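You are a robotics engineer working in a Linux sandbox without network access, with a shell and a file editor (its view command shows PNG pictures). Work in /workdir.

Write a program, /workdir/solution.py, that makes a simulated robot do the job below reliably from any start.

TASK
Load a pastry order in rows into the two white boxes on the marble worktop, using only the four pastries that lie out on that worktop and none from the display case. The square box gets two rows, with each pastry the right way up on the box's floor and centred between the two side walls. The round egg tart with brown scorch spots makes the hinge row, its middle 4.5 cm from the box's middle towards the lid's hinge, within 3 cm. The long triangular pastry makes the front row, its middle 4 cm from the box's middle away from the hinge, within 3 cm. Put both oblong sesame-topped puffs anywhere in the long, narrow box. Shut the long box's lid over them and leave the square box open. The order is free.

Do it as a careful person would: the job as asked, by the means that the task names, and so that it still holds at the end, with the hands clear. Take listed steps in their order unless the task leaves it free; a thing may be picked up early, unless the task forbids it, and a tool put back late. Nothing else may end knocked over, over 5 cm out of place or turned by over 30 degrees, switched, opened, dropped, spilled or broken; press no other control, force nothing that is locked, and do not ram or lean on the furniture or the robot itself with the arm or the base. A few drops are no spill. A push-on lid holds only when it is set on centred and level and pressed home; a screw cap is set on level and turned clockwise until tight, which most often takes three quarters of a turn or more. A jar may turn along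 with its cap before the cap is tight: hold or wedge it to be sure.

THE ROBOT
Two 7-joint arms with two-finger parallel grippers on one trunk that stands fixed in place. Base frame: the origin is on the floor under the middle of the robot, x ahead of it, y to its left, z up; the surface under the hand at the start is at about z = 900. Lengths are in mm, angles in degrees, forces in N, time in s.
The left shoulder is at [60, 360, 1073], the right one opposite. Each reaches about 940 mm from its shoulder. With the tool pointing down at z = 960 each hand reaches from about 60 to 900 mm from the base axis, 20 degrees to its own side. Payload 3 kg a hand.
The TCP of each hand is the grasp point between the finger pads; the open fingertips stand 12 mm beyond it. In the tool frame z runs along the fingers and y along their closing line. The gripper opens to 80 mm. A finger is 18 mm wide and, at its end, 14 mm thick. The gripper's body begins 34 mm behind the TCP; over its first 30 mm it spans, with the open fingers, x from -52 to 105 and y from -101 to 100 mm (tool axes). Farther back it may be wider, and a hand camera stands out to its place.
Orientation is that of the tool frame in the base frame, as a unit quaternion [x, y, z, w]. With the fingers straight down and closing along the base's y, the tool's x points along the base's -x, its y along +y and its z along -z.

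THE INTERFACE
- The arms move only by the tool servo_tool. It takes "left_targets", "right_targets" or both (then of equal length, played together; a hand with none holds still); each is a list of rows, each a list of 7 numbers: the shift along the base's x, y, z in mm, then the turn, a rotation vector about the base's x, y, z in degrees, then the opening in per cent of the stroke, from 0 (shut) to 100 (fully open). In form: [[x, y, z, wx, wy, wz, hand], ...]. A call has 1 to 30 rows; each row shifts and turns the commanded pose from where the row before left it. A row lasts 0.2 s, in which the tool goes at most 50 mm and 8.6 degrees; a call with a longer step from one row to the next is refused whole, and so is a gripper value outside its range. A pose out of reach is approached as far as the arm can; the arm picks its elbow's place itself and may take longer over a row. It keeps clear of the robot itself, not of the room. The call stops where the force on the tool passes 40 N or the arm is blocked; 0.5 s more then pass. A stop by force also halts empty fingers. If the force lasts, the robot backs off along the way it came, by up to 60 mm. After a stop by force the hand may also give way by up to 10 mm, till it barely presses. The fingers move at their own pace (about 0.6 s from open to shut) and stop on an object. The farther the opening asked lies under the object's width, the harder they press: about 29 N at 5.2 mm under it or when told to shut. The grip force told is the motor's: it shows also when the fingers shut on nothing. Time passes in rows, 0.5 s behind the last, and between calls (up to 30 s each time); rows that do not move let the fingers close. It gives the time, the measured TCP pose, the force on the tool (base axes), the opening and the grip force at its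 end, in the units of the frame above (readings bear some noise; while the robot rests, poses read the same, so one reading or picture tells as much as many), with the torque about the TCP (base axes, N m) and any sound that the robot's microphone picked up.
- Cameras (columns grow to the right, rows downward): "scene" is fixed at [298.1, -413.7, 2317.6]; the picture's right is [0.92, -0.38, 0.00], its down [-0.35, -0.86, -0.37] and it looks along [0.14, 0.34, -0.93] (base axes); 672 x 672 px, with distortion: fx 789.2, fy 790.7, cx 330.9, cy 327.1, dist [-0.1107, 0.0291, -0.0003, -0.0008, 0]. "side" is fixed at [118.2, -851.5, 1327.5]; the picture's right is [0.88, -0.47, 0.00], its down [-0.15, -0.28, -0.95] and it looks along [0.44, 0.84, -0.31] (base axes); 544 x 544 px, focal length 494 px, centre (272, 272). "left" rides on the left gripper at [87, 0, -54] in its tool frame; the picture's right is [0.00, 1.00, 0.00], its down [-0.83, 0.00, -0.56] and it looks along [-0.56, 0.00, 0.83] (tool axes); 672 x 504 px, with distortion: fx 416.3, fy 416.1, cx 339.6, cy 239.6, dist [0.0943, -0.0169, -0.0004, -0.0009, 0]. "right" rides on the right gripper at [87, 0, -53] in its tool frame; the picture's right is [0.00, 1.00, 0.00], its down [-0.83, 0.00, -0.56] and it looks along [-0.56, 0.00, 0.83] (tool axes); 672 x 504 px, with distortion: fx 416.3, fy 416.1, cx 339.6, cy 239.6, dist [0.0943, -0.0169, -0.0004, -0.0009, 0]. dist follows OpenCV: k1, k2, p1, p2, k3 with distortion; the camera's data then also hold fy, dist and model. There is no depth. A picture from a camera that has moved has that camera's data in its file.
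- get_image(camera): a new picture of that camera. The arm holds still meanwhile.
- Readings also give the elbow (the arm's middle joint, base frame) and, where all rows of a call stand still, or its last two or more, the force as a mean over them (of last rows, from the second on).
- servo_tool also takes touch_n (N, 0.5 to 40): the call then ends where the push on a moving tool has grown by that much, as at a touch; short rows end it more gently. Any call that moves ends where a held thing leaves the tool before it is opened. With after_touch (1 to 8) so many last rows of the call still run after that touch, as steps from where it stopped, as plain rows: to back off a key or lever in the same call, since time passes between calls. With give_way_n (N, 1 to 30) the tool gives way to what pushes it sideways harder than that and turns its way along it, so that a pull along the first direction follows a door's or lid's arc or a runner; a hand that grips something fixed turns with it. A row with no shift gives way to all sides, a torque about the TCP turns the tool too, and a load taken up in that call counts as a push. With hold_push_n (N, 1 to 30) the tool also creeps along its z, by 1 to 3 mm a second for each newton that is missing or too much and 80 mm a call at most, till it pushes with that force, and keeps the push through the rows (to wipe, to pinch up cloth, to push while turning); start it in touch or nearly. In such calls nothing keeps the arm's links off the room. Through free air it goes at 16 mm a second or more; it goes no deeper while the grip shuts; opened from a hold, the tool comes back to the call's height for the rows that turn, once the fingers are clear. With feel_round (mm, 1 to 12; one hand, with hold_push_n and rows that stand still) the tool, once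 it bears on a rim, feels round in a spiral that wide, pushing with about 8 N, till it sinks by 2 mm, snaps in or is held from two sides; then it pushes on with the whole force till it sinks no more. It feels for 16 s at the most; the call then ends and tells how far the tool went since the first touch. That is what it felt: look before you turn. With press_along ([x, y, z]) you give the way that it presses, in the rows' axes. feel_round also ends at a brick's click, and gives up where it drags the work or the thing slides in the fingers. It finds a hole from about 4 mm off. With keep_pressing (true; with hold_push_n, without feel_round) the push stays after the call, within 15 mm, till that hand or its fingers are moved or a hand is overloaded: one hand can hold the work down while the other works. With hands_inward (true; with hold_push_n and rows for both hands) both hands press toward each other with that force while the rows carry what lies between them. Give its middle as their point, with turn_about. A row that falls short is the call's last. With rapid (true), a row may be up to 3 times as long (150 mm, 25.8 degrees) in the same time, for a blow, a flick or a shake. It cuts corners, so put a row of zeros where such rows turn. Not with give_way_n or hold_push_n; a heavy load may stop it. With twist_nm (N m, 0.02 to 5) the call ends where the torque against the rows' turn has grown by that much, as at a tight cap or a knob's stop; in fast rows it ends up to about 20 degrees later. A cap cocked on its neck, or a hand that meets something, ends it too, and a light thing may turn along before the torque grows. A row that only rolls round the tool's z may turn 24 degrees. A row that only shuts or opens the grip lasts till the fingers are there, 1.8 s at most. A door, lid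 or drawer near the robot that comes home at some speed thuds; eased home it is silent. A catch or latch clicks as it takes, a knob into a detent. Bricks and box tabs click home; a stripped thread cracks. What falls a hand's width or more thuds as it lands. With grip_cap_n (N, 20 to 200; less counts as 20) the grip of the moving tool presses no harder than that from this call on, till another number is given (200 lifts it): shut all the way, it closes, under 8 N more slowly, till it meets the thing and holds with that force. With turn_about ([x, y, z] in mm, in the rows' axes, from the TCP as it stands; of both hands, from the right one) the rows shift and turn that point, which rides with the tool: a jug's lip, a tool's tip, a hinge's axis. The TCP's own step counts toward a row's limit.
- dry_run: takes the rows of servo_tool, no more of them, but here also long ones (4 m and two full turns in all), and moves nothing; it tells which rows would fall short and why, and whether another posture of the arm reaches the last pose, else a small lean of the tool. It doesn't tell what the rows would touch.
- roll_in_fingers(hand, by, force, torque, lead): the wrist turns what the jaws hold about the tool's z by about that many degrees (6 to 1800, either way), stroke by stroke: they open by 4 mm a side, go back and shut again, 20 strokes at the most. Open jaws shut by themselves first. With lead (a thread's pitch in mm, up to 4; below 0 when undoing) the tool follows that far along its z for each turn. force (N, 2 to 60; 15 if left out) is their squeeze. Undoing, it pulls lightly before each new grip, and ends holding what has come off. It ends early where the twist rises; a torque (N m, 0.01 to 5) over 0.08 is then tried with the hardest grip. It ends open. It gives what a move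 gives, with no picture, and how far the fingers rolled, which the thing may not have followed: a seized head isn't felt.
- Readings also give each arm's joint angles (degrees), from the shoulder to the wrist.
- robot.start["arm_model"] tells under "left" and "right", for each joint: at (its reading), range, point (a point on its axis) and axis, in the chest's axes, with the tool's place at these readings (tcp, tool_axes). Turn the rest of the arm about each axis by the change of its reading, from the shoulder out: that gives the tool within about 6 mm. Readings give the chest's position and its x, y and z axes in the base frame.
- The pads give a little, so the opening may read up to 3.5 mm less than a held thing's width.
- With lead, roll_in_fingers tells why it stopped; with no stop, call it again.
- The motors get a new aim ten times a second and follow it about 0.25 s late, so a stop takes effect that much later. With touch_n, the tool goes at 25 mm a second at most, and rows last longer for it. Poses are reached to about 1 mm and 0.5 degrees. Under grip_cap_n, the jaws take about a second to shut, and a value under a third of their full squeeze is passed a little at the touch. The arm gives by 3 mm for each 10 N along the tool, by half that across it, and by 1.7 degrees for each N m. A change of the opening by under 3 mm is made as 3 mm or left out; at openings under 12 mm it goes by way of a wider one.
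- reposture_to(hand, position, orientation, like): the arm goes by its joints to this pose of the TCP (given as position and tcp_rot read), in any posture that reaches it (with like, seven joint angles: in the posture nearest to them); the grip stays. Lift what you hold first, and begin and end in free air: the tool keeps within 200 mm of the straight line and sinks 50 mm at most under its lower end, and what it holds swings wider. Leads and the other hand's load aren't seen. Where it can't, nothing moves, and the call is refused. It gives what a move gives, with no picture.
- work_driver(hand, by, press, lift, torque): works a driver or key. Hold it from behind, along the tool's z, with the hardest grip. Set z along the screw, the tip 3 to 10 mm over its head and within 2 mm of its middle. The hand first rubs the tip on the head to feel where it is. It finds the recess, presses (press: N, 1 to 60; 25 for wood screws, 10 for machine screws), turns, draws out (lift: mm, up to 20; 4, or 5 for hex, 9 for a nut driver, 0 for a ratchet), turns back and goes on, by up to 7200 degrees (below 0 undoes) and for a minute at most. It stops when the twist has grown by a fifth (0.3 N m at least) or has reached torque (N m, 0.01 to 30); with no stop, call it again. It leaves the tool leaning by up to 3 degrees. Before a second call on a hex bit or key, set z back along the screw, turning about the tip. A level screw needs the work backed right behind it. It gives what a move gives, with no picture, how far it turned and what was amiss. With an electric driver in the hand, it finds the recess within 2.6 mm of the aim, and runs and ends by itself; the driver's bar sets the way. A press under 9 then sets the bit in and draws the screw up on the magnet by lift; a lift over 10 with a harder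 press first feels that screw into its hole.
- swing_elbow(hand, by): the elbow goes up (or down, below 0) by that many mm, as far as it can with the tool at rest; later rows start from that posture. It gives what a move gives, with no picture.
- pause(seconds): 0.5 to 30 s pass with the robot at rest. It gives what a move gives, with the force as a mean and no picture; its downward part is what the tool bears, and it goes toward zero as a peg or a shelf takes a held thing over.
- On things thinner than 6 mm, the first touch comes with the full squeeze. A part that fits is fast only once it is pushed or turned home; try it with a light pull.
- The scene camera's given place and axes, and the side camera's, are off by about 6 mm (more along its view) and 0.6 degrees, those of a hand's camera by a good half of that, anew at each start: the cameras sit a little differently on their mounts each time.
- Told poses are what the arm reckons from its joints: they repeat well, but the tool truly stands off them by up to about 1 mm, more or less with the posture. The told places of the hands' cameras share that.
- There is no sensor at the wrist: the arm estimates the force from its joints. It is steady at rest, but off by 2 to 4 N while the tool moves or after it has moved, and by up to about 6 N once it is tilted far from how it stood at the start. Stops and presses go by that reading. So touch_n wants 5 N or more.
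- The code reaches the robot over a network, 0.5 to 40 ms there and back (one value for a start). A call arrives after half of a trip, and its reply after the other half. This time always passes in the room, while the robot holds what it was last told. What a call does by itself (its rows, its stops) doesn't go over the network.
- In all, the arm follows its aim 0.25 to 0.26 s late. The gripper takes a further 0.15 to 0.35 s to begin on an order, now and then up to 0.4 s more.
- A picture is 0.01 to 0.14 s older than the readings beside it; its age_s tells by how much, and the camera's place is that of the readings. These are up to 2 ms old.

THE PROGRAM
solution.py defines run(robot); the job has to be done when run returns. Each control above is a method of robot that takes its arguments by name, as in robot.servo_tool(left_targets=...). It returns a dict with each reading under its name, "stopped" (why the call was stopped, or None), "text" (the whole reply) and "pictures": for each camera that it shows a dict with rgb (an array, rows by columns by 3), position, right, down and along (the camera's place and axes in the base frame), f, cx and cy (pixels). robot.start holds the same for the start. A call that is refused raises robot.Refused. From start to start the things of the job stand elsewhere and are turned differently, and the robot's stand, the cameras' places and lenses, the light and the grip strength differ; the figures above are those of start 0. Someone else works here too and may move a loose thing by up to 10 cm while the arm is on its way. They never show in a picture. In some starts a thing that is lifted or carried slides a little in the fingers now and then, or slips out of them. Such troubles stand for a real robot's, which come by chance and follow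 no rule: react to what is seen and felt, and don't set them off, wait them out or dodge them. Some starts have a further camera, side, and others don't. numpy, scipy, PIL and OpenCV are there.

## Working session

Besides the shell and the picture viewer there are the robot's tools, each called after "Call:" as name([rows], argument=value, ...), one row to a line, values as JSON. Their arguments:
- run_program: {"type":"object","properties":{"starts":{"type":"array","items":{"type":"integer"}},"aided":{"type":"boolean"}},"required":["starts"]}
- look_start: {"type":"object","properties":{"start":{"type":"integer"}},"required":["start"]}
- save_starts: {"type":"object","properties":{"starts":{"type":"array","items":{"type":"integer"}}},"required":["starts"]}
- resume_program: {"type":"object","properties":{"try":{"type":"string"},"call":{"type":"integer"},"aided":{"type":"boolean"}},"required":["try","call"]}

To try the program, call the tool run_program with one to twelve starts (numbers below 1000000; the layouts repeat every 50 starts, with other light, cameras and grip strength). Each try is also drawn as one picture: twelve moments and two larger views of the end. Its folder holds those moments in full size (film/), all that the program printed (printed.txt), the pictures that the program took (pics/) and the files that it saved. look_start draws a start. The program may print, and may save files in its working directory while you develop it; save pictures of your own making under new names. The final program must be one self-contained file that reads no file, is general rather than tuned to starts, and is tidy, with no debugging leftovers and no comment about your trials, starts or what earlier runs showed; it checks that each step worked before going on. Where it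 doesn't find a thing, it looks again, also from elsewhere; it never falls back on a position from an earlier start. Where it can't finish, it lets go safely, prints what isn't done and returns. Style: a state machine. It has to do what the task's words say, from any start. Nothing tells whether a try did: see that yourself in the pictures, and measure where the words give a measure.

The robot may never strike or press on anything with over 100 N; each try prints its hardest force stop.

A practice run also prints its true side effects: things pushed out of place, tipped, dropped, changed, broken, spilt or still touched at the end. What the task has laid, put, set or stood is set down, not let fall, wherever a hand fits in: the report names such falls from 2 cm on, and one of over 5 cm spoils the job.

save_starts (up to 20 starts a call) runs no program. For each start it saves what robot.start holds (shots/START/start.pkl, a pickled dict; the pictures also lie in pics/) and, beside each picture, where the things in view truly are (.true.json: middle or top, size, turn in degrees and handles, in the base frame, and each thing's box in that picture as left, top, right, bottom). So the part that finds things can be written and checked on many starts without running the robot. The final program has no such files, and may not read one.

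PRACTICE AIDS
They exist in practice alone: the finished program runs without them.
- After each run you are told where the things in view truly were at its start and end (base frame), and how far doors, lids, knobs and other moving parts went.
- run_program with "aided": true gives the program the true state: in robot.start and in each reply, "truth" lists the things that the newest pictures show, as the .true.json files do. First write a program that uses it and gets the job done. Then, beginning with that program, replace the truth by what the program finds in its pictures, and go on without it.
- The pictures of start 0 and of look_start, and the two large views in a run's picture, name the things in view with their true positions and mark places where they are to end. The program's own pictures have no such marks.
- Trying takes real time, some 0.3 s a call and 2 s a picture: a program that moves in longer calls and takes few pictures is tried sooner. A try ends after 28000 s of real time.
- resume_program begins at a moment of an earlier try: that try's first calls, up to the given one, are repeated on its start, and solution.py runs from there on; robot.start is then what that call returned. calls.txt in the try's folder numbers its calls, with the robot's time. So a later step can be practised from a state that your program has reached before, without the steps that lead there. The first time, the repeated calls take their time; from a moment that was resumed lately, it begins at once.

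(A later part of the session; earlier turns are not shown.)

View /tmp/m.png

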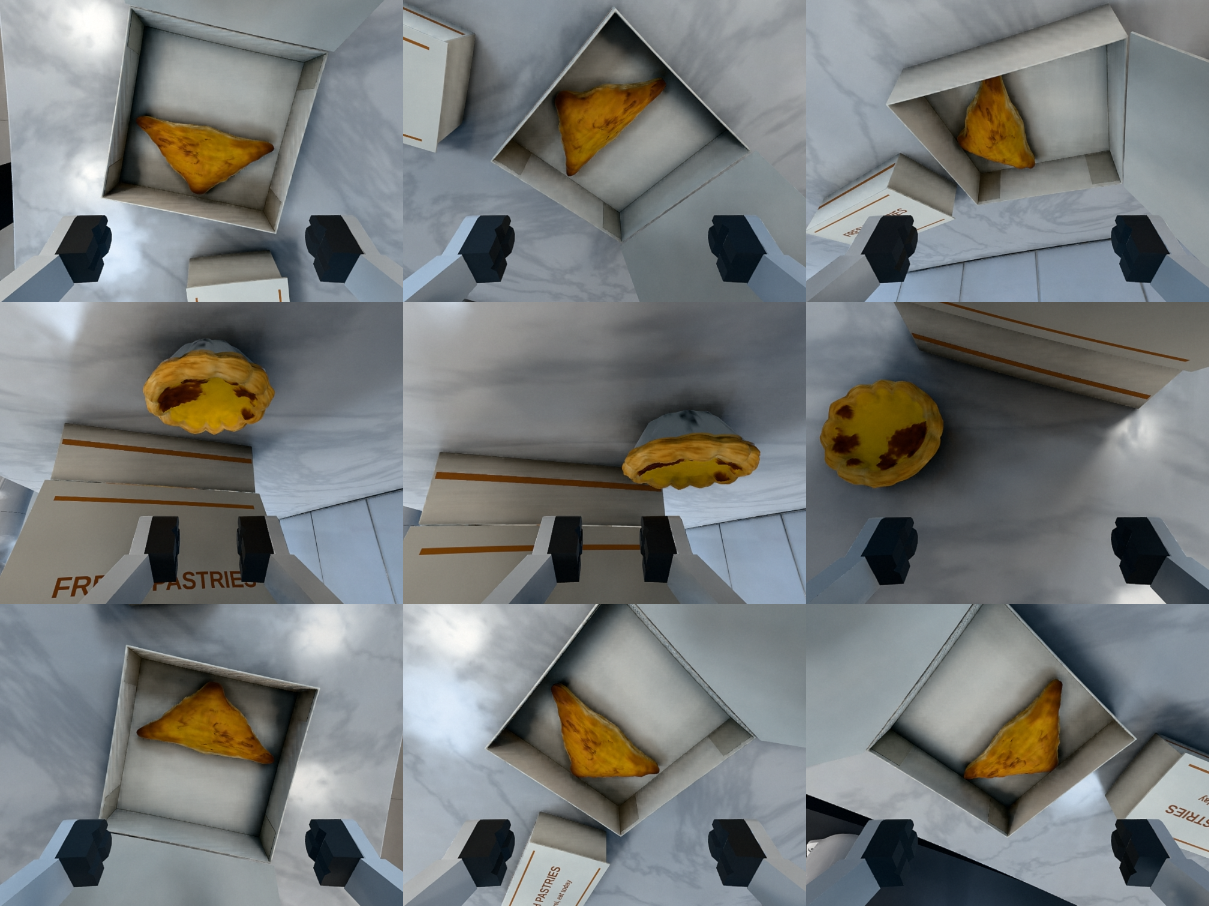

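```bash
cd /workdir; wc -l src/*.py solution.py; cmp solution.py /tmp/final_077.py && echo same
```

```text
   114 src/a_base.py
   192 src/b_view.py
   161 src/c_box.py
   160 src/d_pastry.py
   277 src/e_arm.py
   458 src/f_plan.py
   511 src/g_job.py
  1873 solution.py
  3746 total
same
```

```bash
cd /workdir; cat src/f_plan.py
```

```text
# ---------------------------------------------------------------- the worktop

class Load:
    """A pastry in the hand: its pose in the tool frame, and the pattern that it showed when gripped."""

    BLURS, DOUBT = (9.0, 2.5), 5.0

    def __init__(self, shape, foot, yaw, view):
        self.shape = shape
        self.origin, self.axes = (foot - view.tcp) @ view.axes, view.axes.T @ spin(UP, yaw)
        self.seat, self.level, self.recognised = self.origin, self.axes[:, 2], True
        pixels = np.argwhere(cv2.erode(view.free, disc(12))[::8, ::8])[:, ::-1] * 8
        points = (view.eye - foot + view.rays(pixels)[:, None] * np.arange(25, 170)[:, None]) @ spin(UP, yaw)
        distances = np.maximum(shape.distance(points), 0)
        near = (distances.min(1) < 8) & (sample(cv2.dilate(view.baked, disc(14)), pixels) > 0)
        if near.sum() < 50:
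            raise Trouble(f"the {shape.name} does not show between the fingers")
        self.points = points[near, distances[near].argmin(1)]
        self.pattern = {blur: sample(view.detail(blur), pixels[near]) for blur in self.BLURS}

    @property
    def steady(self):
        """Whether the pastry has neither tilted nor sunk much since it was gripped."""
        return self.level @ self.axes[:, 2] > math.cos(math.radians(14)) and (self.seat - self.origin) @ self.level < 9

    def distance(self, points):
        """Least distance from points in the tool frame; a pastry that looks different may have swung down."""
        least = self.shape.distance((points - self.origin) @ self.axes).min()
        if not self.recognised:
            least = min(least, rod_distance(points, np.zeros(3), self.level * (8 - self.shape.size[0] / 2)).min() - 28)
        return least - self.DOUBT

    def track(self, view, top):
        """Follow the pastry's slide and tilt between the fingers. Tells whether it is still seen there."""
        details = {blur: view.detail(blur) for blur in self.BLURS}
        shown = np.flatnonzero(~top.hides((self.points @ self.axes.T + self.origin) @ view.axes.T + view.tcp - 4 * UP, view.eye))

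        def moved(changes):
            turns = spin((0, 1, 0), changes[:, 3]) @ spin(UP, changes[:, 4])
            return changes[:, :3] + turns @ self.origin, turns @ self.axes

        def rate(changes, blur, chosen=shown):
            origins, axes = moved(changes)
            pixels = view.pixel((self.points[chosen] @ axes.transpose(0, 2, 1) + origins[:, None]) @ view.axes.T + view.tcp)
            seen, pattern = sample(details[blur], pixels), self.pattern[blur][chosen]
            return seen @ pattern / (norm(seen) * norm(pattern) + 1e-6) - abs(changes).sum(1) / 400

        coarse, fine = self.BLURS
        seeds = np.array(list(itertools.product(range(-16, 17, 2), (-2, 0, 2), range(0, 13, 2), range(-24, 25, 4), (0,))), float)
        seed = best_of(lambda c: rate(c, coarse, shown[::1 + len(shown) // 300]), seeds)
        rough, likeness = climb(lambda c: rate(c, coarse), seed, [1, 1, 1, 2, 2], 2)
        exact, rating = max((climb(lambda c: rate(c, fine), start, [0.4, 0.4, 0.4, 0.8, 0.8], 2) for start in (rough, 0 * rough)),
                            key=lambda fit: fit[1])
        self.recognised = rating > 0.4 or likeness > 0.75
        if self.recognised:
            (self.origin,), (self.axes,) = moved((exact if rating > 0.4 else rough)[None])
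        return self.recognised

    def pose_for(self, place, floor, like):
        """The hand's pose, leaning like the given one, that sets the pastry down at a place."""
        pose = like.copy()
        if self.shape is not TART:
            pose[3] += wrap(place[2] - bearing(tool_axes(pose) @ self.axes[:, 0]), 180)
        middle = self.shape.size[2] / 2 * UP
        pose[:3] = np.r_[place[:2], floor + 1] + middle - tool_axes(pose) @ (self.origin + self.axes @ middle)
        pose[2] = max(pose[2], like[2])
        return pose


def lattice(start, goal, pitch, spread):
    """Poses all round two given ones, turned like them or in between; with a spread, also beyond them and upright."""
    turns = list(between([start, goal], np.inf, pitch / 1.5)[:, 3:])
    if spread:
        turns += [turn * [1, 0, 0] for turn in turns] + [end[3:] + [side * spread, 0, 0] for end in (start, goal) for side in (-1, 1)]
    spots = [level_grid(np.minimum(start, goal) - 220, np.maximum(start, goal) + 250, pitch, z) for z in (105, 200, 270, 355)]
    exits = [shifted(end, far * way) for end in (start, goal) for far in (30, 70, 120, 180)
             for way in (UP, *(heading(end[3] + turn) for turn in range(0, 360, 45)))]
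    return np.array(exits + [(*spot, *turn) for spot in np.reshape(spots, (-1, 3)) for turn in turns])


class Worktop:
    """What is known to be where, and the ways for a hand to move among it."""

    def __init__(self):
        self.square, self.long = Box("square box", 180, 180, 50, 115), Box("long box", 190, 100, 52, 98)
        self.boxes = (self.square, self.long)
        self.pastries = []
        self.clutter = np.zeros((0, 3))
        self.feet = np.zeros((0, 3))
        self.ahead = 0.0

    def find_wall(self, views):
        """Direction and distance of the wall, from the dark joint along its foot."""
        grid = level_grid(self.feet.min(0) - 100, self.feet.max(0) + 450, 4, 0)
        dark, looks = np.zeros((2, *grid.shape[:2]))
        for view in views:
            seen = view.shows(view.free, grid)
            dark += seen * np.tanh(sample(cv2.morphologyEx(view.shade, cv2.MORPH_BLACKHAT, disc(5)), view.pixel(grid)) / 0.3)
            looks += seen
        lines = []
        for ahead in bearing(self.feet.min(0) + self.feet.max(0)) + np.arange(-40, 40, 0.4):
            front = (self.feet @ heading(ahead)).min()
            steps = np.maximum((grid @ heading(ahead) - front - 400) // 4, 0).astype(int).ravel()
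            profile = np.bincount(steps, dark.ravel()) / (np.bincount(steps, looks.ravel()) + 300)
            contrast = profile[5:-4] - np.maximum(profile[1:-8], profile[9:])
            lines.append((contrast.max(), ahead, front + 422 + 4 * contrast.argmax()))
        return max(lines)[1:]

    def chart(self, views):
        """Note where there surely is worktop, what else stands on it, and the wall behind."""
        frames = [placed(box.wire(box.lid, 10)[0], box.place) for box in self.boxes]
        things = np.vstack([p.skin for p in self.pastries] + frames)
        self.feet = np.vstack([self.feet, things[things[:, 2] < TABLE + 5]])
        self.ahead, wall = self.find_wall(views)
        wall = max(wall - 15, (things @ heading(self.ahead)).max() + 60)
        found = [placed(np.array([(wall, y, z) for y in range(-800, 800, 30) for z in range(0, 400, 30)]), (0, 0, self.ahead))]
        low, high = self.feet.min(0) - 300, self.feet.max(0) + 300
        found += [self.carve(views, [view.dark | view.baked for view in views], level_grid(low, high, 6, z), 3) for z in (30, 55, 80)]
        found += [self.carve(views, [view.red for view in views], level_grid(low, high, 6, z), 0) for z in (12, 26)]
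        found = np.vstack(found)
        self.clutter = found[(KDTree(things).query(found)[0] > 15) & ~np.any([box.covers(found, 5) for box in self.boxes], axis=0)
                             & (found @ heading(self.ahead) > (self.feet @ heading(self.ahead)).min() - 40)]

    def carve(self, views, masks, grid, least):
        """The outline of the points that nearly all views show within their masks, less the known pastries."""
        points = grid.reshape(-1, 3)
        looks, hits = np.zeros((2, len(points)))
        for view, mask in zip(views, masks):
            mask = cv2.dilate(mask, disc(2))
            for pastry in self.pastries:
                cv2.fillConvexPoly(mask, cv2.convexHull(np.int32(view.pixel(pastry.skin).clip(-2000, 2000))), 0)
            seen = view.shows(view.free, points) & ~self.square.hides(points, view.eye) & ~self.long.hides(points, view.eye)
            looks += seen
            hits += seen & view.shows(mask, points)
        solid = cv2.morphologyEx(np.uint8(hits > 0.74 * looks).reshape(grid.shape[:2]), cv2.MORPH_OPEN, disc(least))
        return grid[solid > cv2.erode(solid, disc(1))]

    def move_box(self, box, place):
        """Take a box to stand at another place, and with it what lies inside."""
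        for pastry in self.pastries:
            if box.covers(pastry.foot, -15):
                spot = placed(box.local(pastry.foot)[None], place)[0]
                pastry.expect(np.r_[spot[:2], pastry.place[2] + wrap(place[2] - box.place[2])])
        box.place = place

    def others(self, box):
        return [other for other in self.boxes if other is not box]

    def hides(self, points, eye):
        """Which of the points of one thing the boxes or the clutter hide from the eye."""
        near = self.clutter[rod_distance(self.clutter, points.mean(0), eye) < 100]
        return np.any([*(box.hides(points, eye) for box in self.boxes), *(rod_distance(near[:, None], points, eye) < 11)], axis=0)

    def supports(self, places, margin):
        """Whether places lie on the worktop by a margin: near where things were seen, and not in front of them all."""
        feet, spots = (points[..., :2] @ spin(UP, self.ahead)[:2, :2] for points in (self.feet, places))
        return np.minimum(spots - feet.min(0) + [0, 130], feet.max(0) - spots + [90, 130]).min(-1) > margin

    def obstacles(self, without=None):
        """Points of all that a hand must keep off, but for one pastry or for one box's lid."""
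        parts = [self.clutter] + [p.skin for p in self.pastries if p is not without]
        return np.vstack(parts + [box.skin(box.panels(box.lid)[:4 if box is without else 6]) for box in self.boxes])

    def route(self, arm, start, goal, obstacles, load=None):
        """Poses that lead from start to goal in straight lines; a load stays low and over the worktop."""
        ends = np.array([start, goal])
        own = np.maximum(arm.clearance(ends, arm.gap, obstacles, load), -8)

        def clear(poses):
            needed = (own - 2 + norm(poses[:, None, :3] - ends[:, :3]) / 12).min(1)
            return arm.clearance(poses, arm.gap, obstacles, load) >= np.minimum(needed, 16)

        def cheapest(poses, reach, toll):
            poses = np.vstack([ends, poses])
            tree = KDTree(poses * [1, 1, 1, 1.5, 1.5, 1.5])
            legs = tree.sparse_distance_matrix(tree, reach, output_type="coo_matrix")
            risks = self.risk(poses[:, :3]) if load else np.ones(len(poses))
            legs.data = (legs.data + toll) * (risks[legs.row] + risks[legs.col])
            return poses[cheapest_path(legs.tocsr(), lambda a, b: clear(between(poses[[a, b]], 18, 8)[1:]).all())]

        path = cheapest(np.zeros((0, 6)), np.inf, 1)
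        for pitch, spread in ((90, 0), (55, 0), (55, 40))[bool(load):]:
            if len(path) == 0:
                poses = lattice(start, goal, pitch, spread)
                path = cheapest(poses[clear(poses)], 2 * pitch + 5, 5)
        if len(path) == 0:
            raise Trouble(f"no free way for the {arm.hand} hand")
        return cheapest(path[1:-1], np.inf, 60)

    def risk(self, points):
        """How bad it would be to lose a pastry at each of the points."""
        return (points[:, 2] - TABLE) / 200 + 3 * ~self.supports(points, 0) + sum(0.3 * box.covers(points, 30) for box in self.boxes)

    def viewpoint(self, arms, points, distances, views, lowest):
        """The arm and pose that best show the points, from another side than the given views do."""
        middle, obstacles, options = points.mean(0), self.obstacles(), []
        for arm in arms:
            poses = np.array([(0, 0, 0, yaw, pitch, 0) for yaw in range(0, 360, 30) for pitch in (-15, 5, 25)], float)
            poses = np.array([arm.wound(shifted(pose, middle - tool_axes(pose) @ (CAMERA + GAZE * distance)))
                              for pose in poses for distance in distances])
            for pose in poses[(arm.clearance(poses, OPEN, obstacles) > 25) & (poses[:, 2] > lowest)]:
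                axes = tool_axes(pose)
                eye = pose[:3] + axes @ CAMERA
                fresh = min([norm(axes @ GAZE - view.frame[2]) for view in views] + [0.6])
                effort = norm(pose - arm.aim) / 4000 + norm(eye - middle) / 1000
                options.append((fresh - self.hides(points, eye).mean() - effort, arm, pose))
        if not options:
            raise Trouble("no place to look from")
        return max(options, key=lambda option: option[0])[1:]


# ---------------------------------------------------------------- plans

class Means(Enum):
    LIFT = auto()
    PUSH = auto()
    DRAG = auto()


@dataclass(frozen=True)
class Grip:
    """Where the fingers go in a pastry's frame, their openings, and the heights, turns and leans that will do."""
    means: Means
    x: float
    y: float
    heights: tuple
    wide: float
    release: float
    snug: float = 0
    holding: float = 0
    turns: tuple = (0, 180)
    rolls: tuple = (0,)

    @cached_property
    def holds(self):
        """(cost, (pitch, roll)), the surest hold first."""
        return sorted((abs(pitch) / 6 + abs(roll), (pitch, roll)) for pitch in PITCHES for roll in self.rolls)

    def pose(self, place, z, turn, hold):
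        return np.r_[placed(np.array([[self.x, self.y, 0]]), place)[0, :2], z, place[2] + turn, hold]

    def run_up(self, place):
        """How the fingers travel before a push meets the pastry."""
        return 6.0 * heading(place[2] + self.turns[0]) * (self.means is Means.PUSH)


def pushing(shape, way, gap=34):
    """The grip in which the sides of both fingers touch a pastry to push it that way."""
    faces = np.array([(9, side * (gap / 2 + y), 0) for side in (-1, 1) for y in (0, 12)]) @ spin(UP, -way)
    back = next(d for d in range(120, 0, -1) if shape.beyond((faces - d * heading(way))[:, :2]).min() < 0)
    return Grip(Means.PUSH, *(-back * heading(way))[:2], (22, 27), gap, gap, turns=(way, way + 180))


PITCHES = (0, -5, -9, -13, -18, -25, -33, 8, 16, 25, 33, 42, 52)
ROLLS, ALL_ROUND = (0, -5, 5, -10, 10), tuple(range(0, 360, 15))
LIFTS = {SESAME: Grip(Means.LIFT, 0, 0, (20, 23), wide=52, release=52, snug=47, holding=41.6, rolls=ROLLS),
         TART: Grip(Means.LIFT, 0, 0, (21, 24), wide=80, release=77, snug=73, holding=65.3, turns=ALL_ROUND),
         TRIANGLE: Grip(Means.LIFT, -6, 0, (14, 16), wide=80, release=77, snug=75, holding=64.8, turns=(3.5, 183.5), rolls=ROLLS[:3])}
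PUSHES = {SESAME: [pushing(SESAME, way) for way in (90, -90)] + [pushing(SESAME, way, 20) for way in (0, 180)],
          TART: [pushing(TART, way) for way in range(0, 360, 45)],
          TRIANGLE: [pushing(TRIANGLE, way) for way in (90, -90)]}
DRAGS = {SESAME: Grip(Means.DRAG, 0, 0, (44,), wide=20, release=20, turns=ALL_ROUND),
         TART: Grip(Means.DRAG, 0, 0, (40,), wide=24, release=24, turns=ALL_ROUND),
         TRIANGLE: Grip(Means.DRAG, 0, -8, (44,), wide=16, release=16, turns=ALL_ROUND)}


def way_out(pose, boxed=False):
    """The poses by which a hand rises from a pastry; it looks from the last of them."""
    return np.array([pose, shifted(pose, 30 * UP), shifted(pose, 30 * UP + (55 * UP if boxed else -40 * tool_axes(pose)[:, 2]))])


def tightness(room):
    return np.where(room < 0.5, np.inf, np.maximum(9 - room, 0) ** 2 / 8)


@dataclass
class Stand:
    """A hand's pose at a pastry that lies at a place."""
    cost: float
    arm: Arm
    hold: tuple
    pose: np.ndarray
    place: np.ndarray


@dataclass
class Move:
    """A pastry's move, into its box (boxed) or to another place; the cost includes the moves that must follow."""
    cost: float
    pastry: Pastry
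    grip: Grip
    pick: Stand
    put: Stand
    boxed: bool

    def place_under(self, pose):
        """The place over which the pastry is while the hand has this pose."""
        return self.pick.place + (pose - self.pick.pose)[[0, 1, 3]]


class Planner:
    """Finds the next move for one pastry."""

    def __init__(self, top, arms, pastry):
        self.top, self.arms, self.pastry, self.shape = top, arms, pastry, pastry.shape
        self.grip, self.obstacles = LIFTS[pastry.shape], top.obstacles(pastry)

    @cached_property
    def targets(self):
        """Free places in its box at which the pastry may be set down, each with a cost."""
        if self.shape is SESAME:
            box, options = self.top.long, [(side * x, 0, 90, abs(x - 37) / 4) for side in (-1, 1) for x in (37, 40, 33)]
        elif self.shape is TART:
            box, options = self.top.square, [(x, y, 90, abs(x) / 2 + (45 - y) / 3) for x in (0, -8, 8) for y in (45, 40, 35)]
        else:
            box, options = self.top.square, [(0, -21, turn, 0) for turn in (0, 180)]
        places = [(np.r_[box.at(x, y)[:2], box.place[2] + turn], cost) for x, y, turn, cost in options]
        return [(place, cost) for place, cost in places if self.elbow_room(place) > 0]

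    def stand(self, arm, grip, hold, places, gap, boxed=False, near=None):
        """The cheapest way to stand at any of the places with this hold, or None."""
        turns = [turn for turn in grip.turns if not boxed or abs(wrap(turn, 180)) < 20]
        heights = grip.heights[0] + np.arange(0, 10, 3) if boxed else grip.heights
        options = [(cost + (z - heights[0]) / 2, arm.wound(grip.pose(place, floor_at(place, self.top.boxes) + z, turn, hold)), place)
                   for (place, cost), turn, z in itertools.product(places, turns, heights)]
        if near is not None:
            options = [min(options, key=lambda option: norm(option[1] - near))]
        costs, poses, places = map(np.array, zip(*options))
        if norm(poses[:, :2] - arm.shoulder[:2]).min() > 880:
            return None
        room = arm.clearance(poses, gap, self.obstacles)
        costs = costs + np.array([arm.winding(pose) for pose in poses]) ** 4 + (30 - room) / 40
        costs += sum(abs(poses[:, 3] - failed.pose[3]) < 40 for failed in self.pastry.failures if failed.arm is arm and not boxed)
        best, limit = None, np.inf
        for i in np.argsort(costs + tightness(room)):
            if costs[i] + tightness(room[i]) >= limit:
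                break
            way = way_out(poses[i], boxed)
            cost = costs[i] + tightness(arm.clearance(between(way, 14, 10), gap, self.obstacles).min())
            if cost < limit and not boxed:
                cost += self.blindness(way[0 if grip.means is Means.LIFT else 1], places[i])
            if cost < limit:
                best, limit = Stand(cost, arm, hold, poses[i], places[i]), cost
        return best

    def blindness(self, pose, place):
        """The cost of the boxes hiding the pastry's near half from the hand's camera."""
        skin, eye = placed(self.shape.skin, place), pose[:3] + tool_axes(pose) @ CAMERA
        hidden = self.top.hides(skin[np.argsort(norm(skin - eye))[:len(skin) // 2]], eye).mean()
        return 20 * hidden ** 2 if hidden < 0.5 else np.inf

    def pick(self, arm, grip, hold, near=None):
        place = self.pastry.place - grip.run_up(self.pastry.place)
        return self.stand(arm, grip, hold, [(place, 0)], grip.wide, near=near)

    def put(self, arm, hold):
        return self.stand(arm, self.grip, hold, self.targets, self.grip.release, boxed=True)

    def cheapest(self, grip, stand, spread):
        """What stand(arm, hold) gives for the holds that cost at most a spread more than each arm's best."""
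        found = []
        for arm in self.arms:
            limit = np.inf
            for cost, hold in grip.holds:
                cost += 2 * sum(failed.arm is arm and failed.hold == hold for failed in self.pastry.failures)
                if cost < limit and (option := stand(arm, hold)):
                    option.cost += cost
                    limit = min(limit, option.cost + spread)
                    found.append(option)
        return sorted(found, key=lambda option: option.cost)

    @cached_property
    def puts(self):
        return self.cheapest(self.grip, self.put, 4) if self.targets else []

    def direct(self):
        """The move that brings the pastry into its box in one go, or None."""
        best, limit = None, np.inf
        for put in self.puts:
            if put.cost < limit and (pick := self.pick(put.arm, self.grip, put.hold)) and pick.cost + put.cost < limit:
                limit = pick.cost + put.cost
                best = Move(limit, self.pastry, self.grip, pick, put, True)
        return best

    def slide(self, grip, pick, place, margin):
        """The move that slides the pastry straight to a place, or None if something is in the way."""
        turn = pick.pose[3] - pick.place[2]
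        start, end = (grip.pose(p, pick.pose[2], turn, pick.hold) for p in (self.pastry.place, place))
        room = pick.arm.clearance(between([start, *way_out(end)], 12, 6), grip.release, self.obstacles).min()
        gaps = [self.elbow_room(p) for p in np.linspace(self.pastry.place, place, 12)]
        if room > 0.5 and min(gaps) > min(gaps[0] - 1, margin):
            put = Stand(tightness(room) + 3 * (grip.means is Means.DRAG), pick.arm, pick.hold, end, place)
            return Move(pick.cost + put.cost, self.pastry, grip, pick, put, False)
        return None

    def elbow_room(self, place):
        low = self.obstacles[self.obstacles[:, 2] < TABLE + 40]
        return self.shape.beyond(((low - np.r_[place[:2], 0]) @ spin(UP, place[2]))[:, :2]).min()

    def landing(self, move, load):
        """The poses that take the carried pastry down to the nearest roomy spot; none if there is no such spot."""
        arm, options = move.pick.arm, []
        for far, way in [(0, 0), *itertools.product((30, 60, 90, 130), range(0, 360, 30))]:
            over = shifted(arm.aim, far * heading(way))
            place = move.place_under(over)
            room, floor = self.elbow_room(place), floor_at(place, self.top.boxes)
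            if room > 7 and self.top.supports(place, 20):
                down = at_height(over, move.pick.pose[2] + floor - floor_at(move.pick.place, self.top.boxes))
                cost = far + 3 * max(25 - room, 0) + 15 * (floor - TABLE)
                options += [(cost, [shifted(arm.aim, 40 * UP), shifted(over, 40 * UP), down]),
                            (cost + 60, [over, down])] if far else [(cost, [down])]
        for _, poses in sorted(options, key=lambda option: option[0]):
            if arm.clearance(between([arm.aim, *poses], 14, 10)[1:], self.grip.release, self.obstacles, load).min() > 0.5:
                return poses
        return []

    def nudge(self, spot):
        """The move that pushes the pastry, which lies in its box, up to a spot; or None."""
        place = self.pastry.place
        grip = max(PUSHES[self.shape], key=lambda g: g.run_up(place) @ (spot - self.pastry.foot))
        picks = self.cheapest(grip, lambda arm, hold: self.pick(arm, grip, hold), 1)
        goal = np.r_[spot[:2], place[2] + wrap(self.top.square.place[2] - place[2], 180) * (self.shape is TRIANGLE)]
        return next(filter(None, (self.slide(grip, pick, goal, -3) for pick in picks)), None)

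    def staging(self):
        """A move to a place on the worktop from where the pastry can go into its box, or None."""
        start = self.pastry.place
        puts = [put for arm in self.arms for put in [p for p in self.puts if p.arm is arm][:4]]
        grips = [self.grip, *PUSHES[self.shape], DRAGS[self.shape]]
        picks = [(grip, pick) for grip in grips
                 for pick in self.cheapest(grip, lambda arm, hold, g=grip: self.pick(arm, g, hold), 1)[:3]]
        steps = [(far / 40 + abs(turn) / 20, far * heading(start[2] + way) + turn * UP)
                 for far in (25, 45, 70, 100, 130, 170, 220, 280) for way in range(0, 360, 15)
                 for turn in ((0,) if self.shape is TART else (0, -20, 20, -45, 45, 90))]
        best, limit = None, np.inf
        for cost, step in sorted(steps, key=lambda s: s[0]) if puts and picks else ():
            place = start + step
            if cost + min(p.cost for p in puts) + min(p.cost for _, p in picks) >= limit:
                break
            if not self.top.supports(place, 20) or self.elbow_room(place) < (12 if floor_at(place, self.top.boxes) == TABLE else 7):
                continue
            onward = [(put, self.stand(put.arm, self.grip, put.hold, [(place, 0)], self.grip.wide + 10)) for put in puts]
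            cost += min((put.cost + 3 * pick.cost for put, pick in onward if pick), default=np.inf)
            for grip, pick in picks:
                if cost + pick.cost >= limit:
                    continue
                if grip.means is Means.LIFT:
                    put = self.stand(pick.arm, grip, pick.hold, [(place, 0)], grip.release)
                    move = put and Move(pick.cost + put.cost, self.pastry, grip, pick, put, False)
                else:
                    ahead = grip.means is Means.DRAG or abs(wrap(bearing(step) - bearing(grip.run_up(start)))) < 16
                    move = ahead and step[2] == 0 and self.slide(grip, pick, place, 4)
                if move and cost + move.cost < limit:
                    move.cost += cost
                    best, limit = move, move.cost
        return best
```

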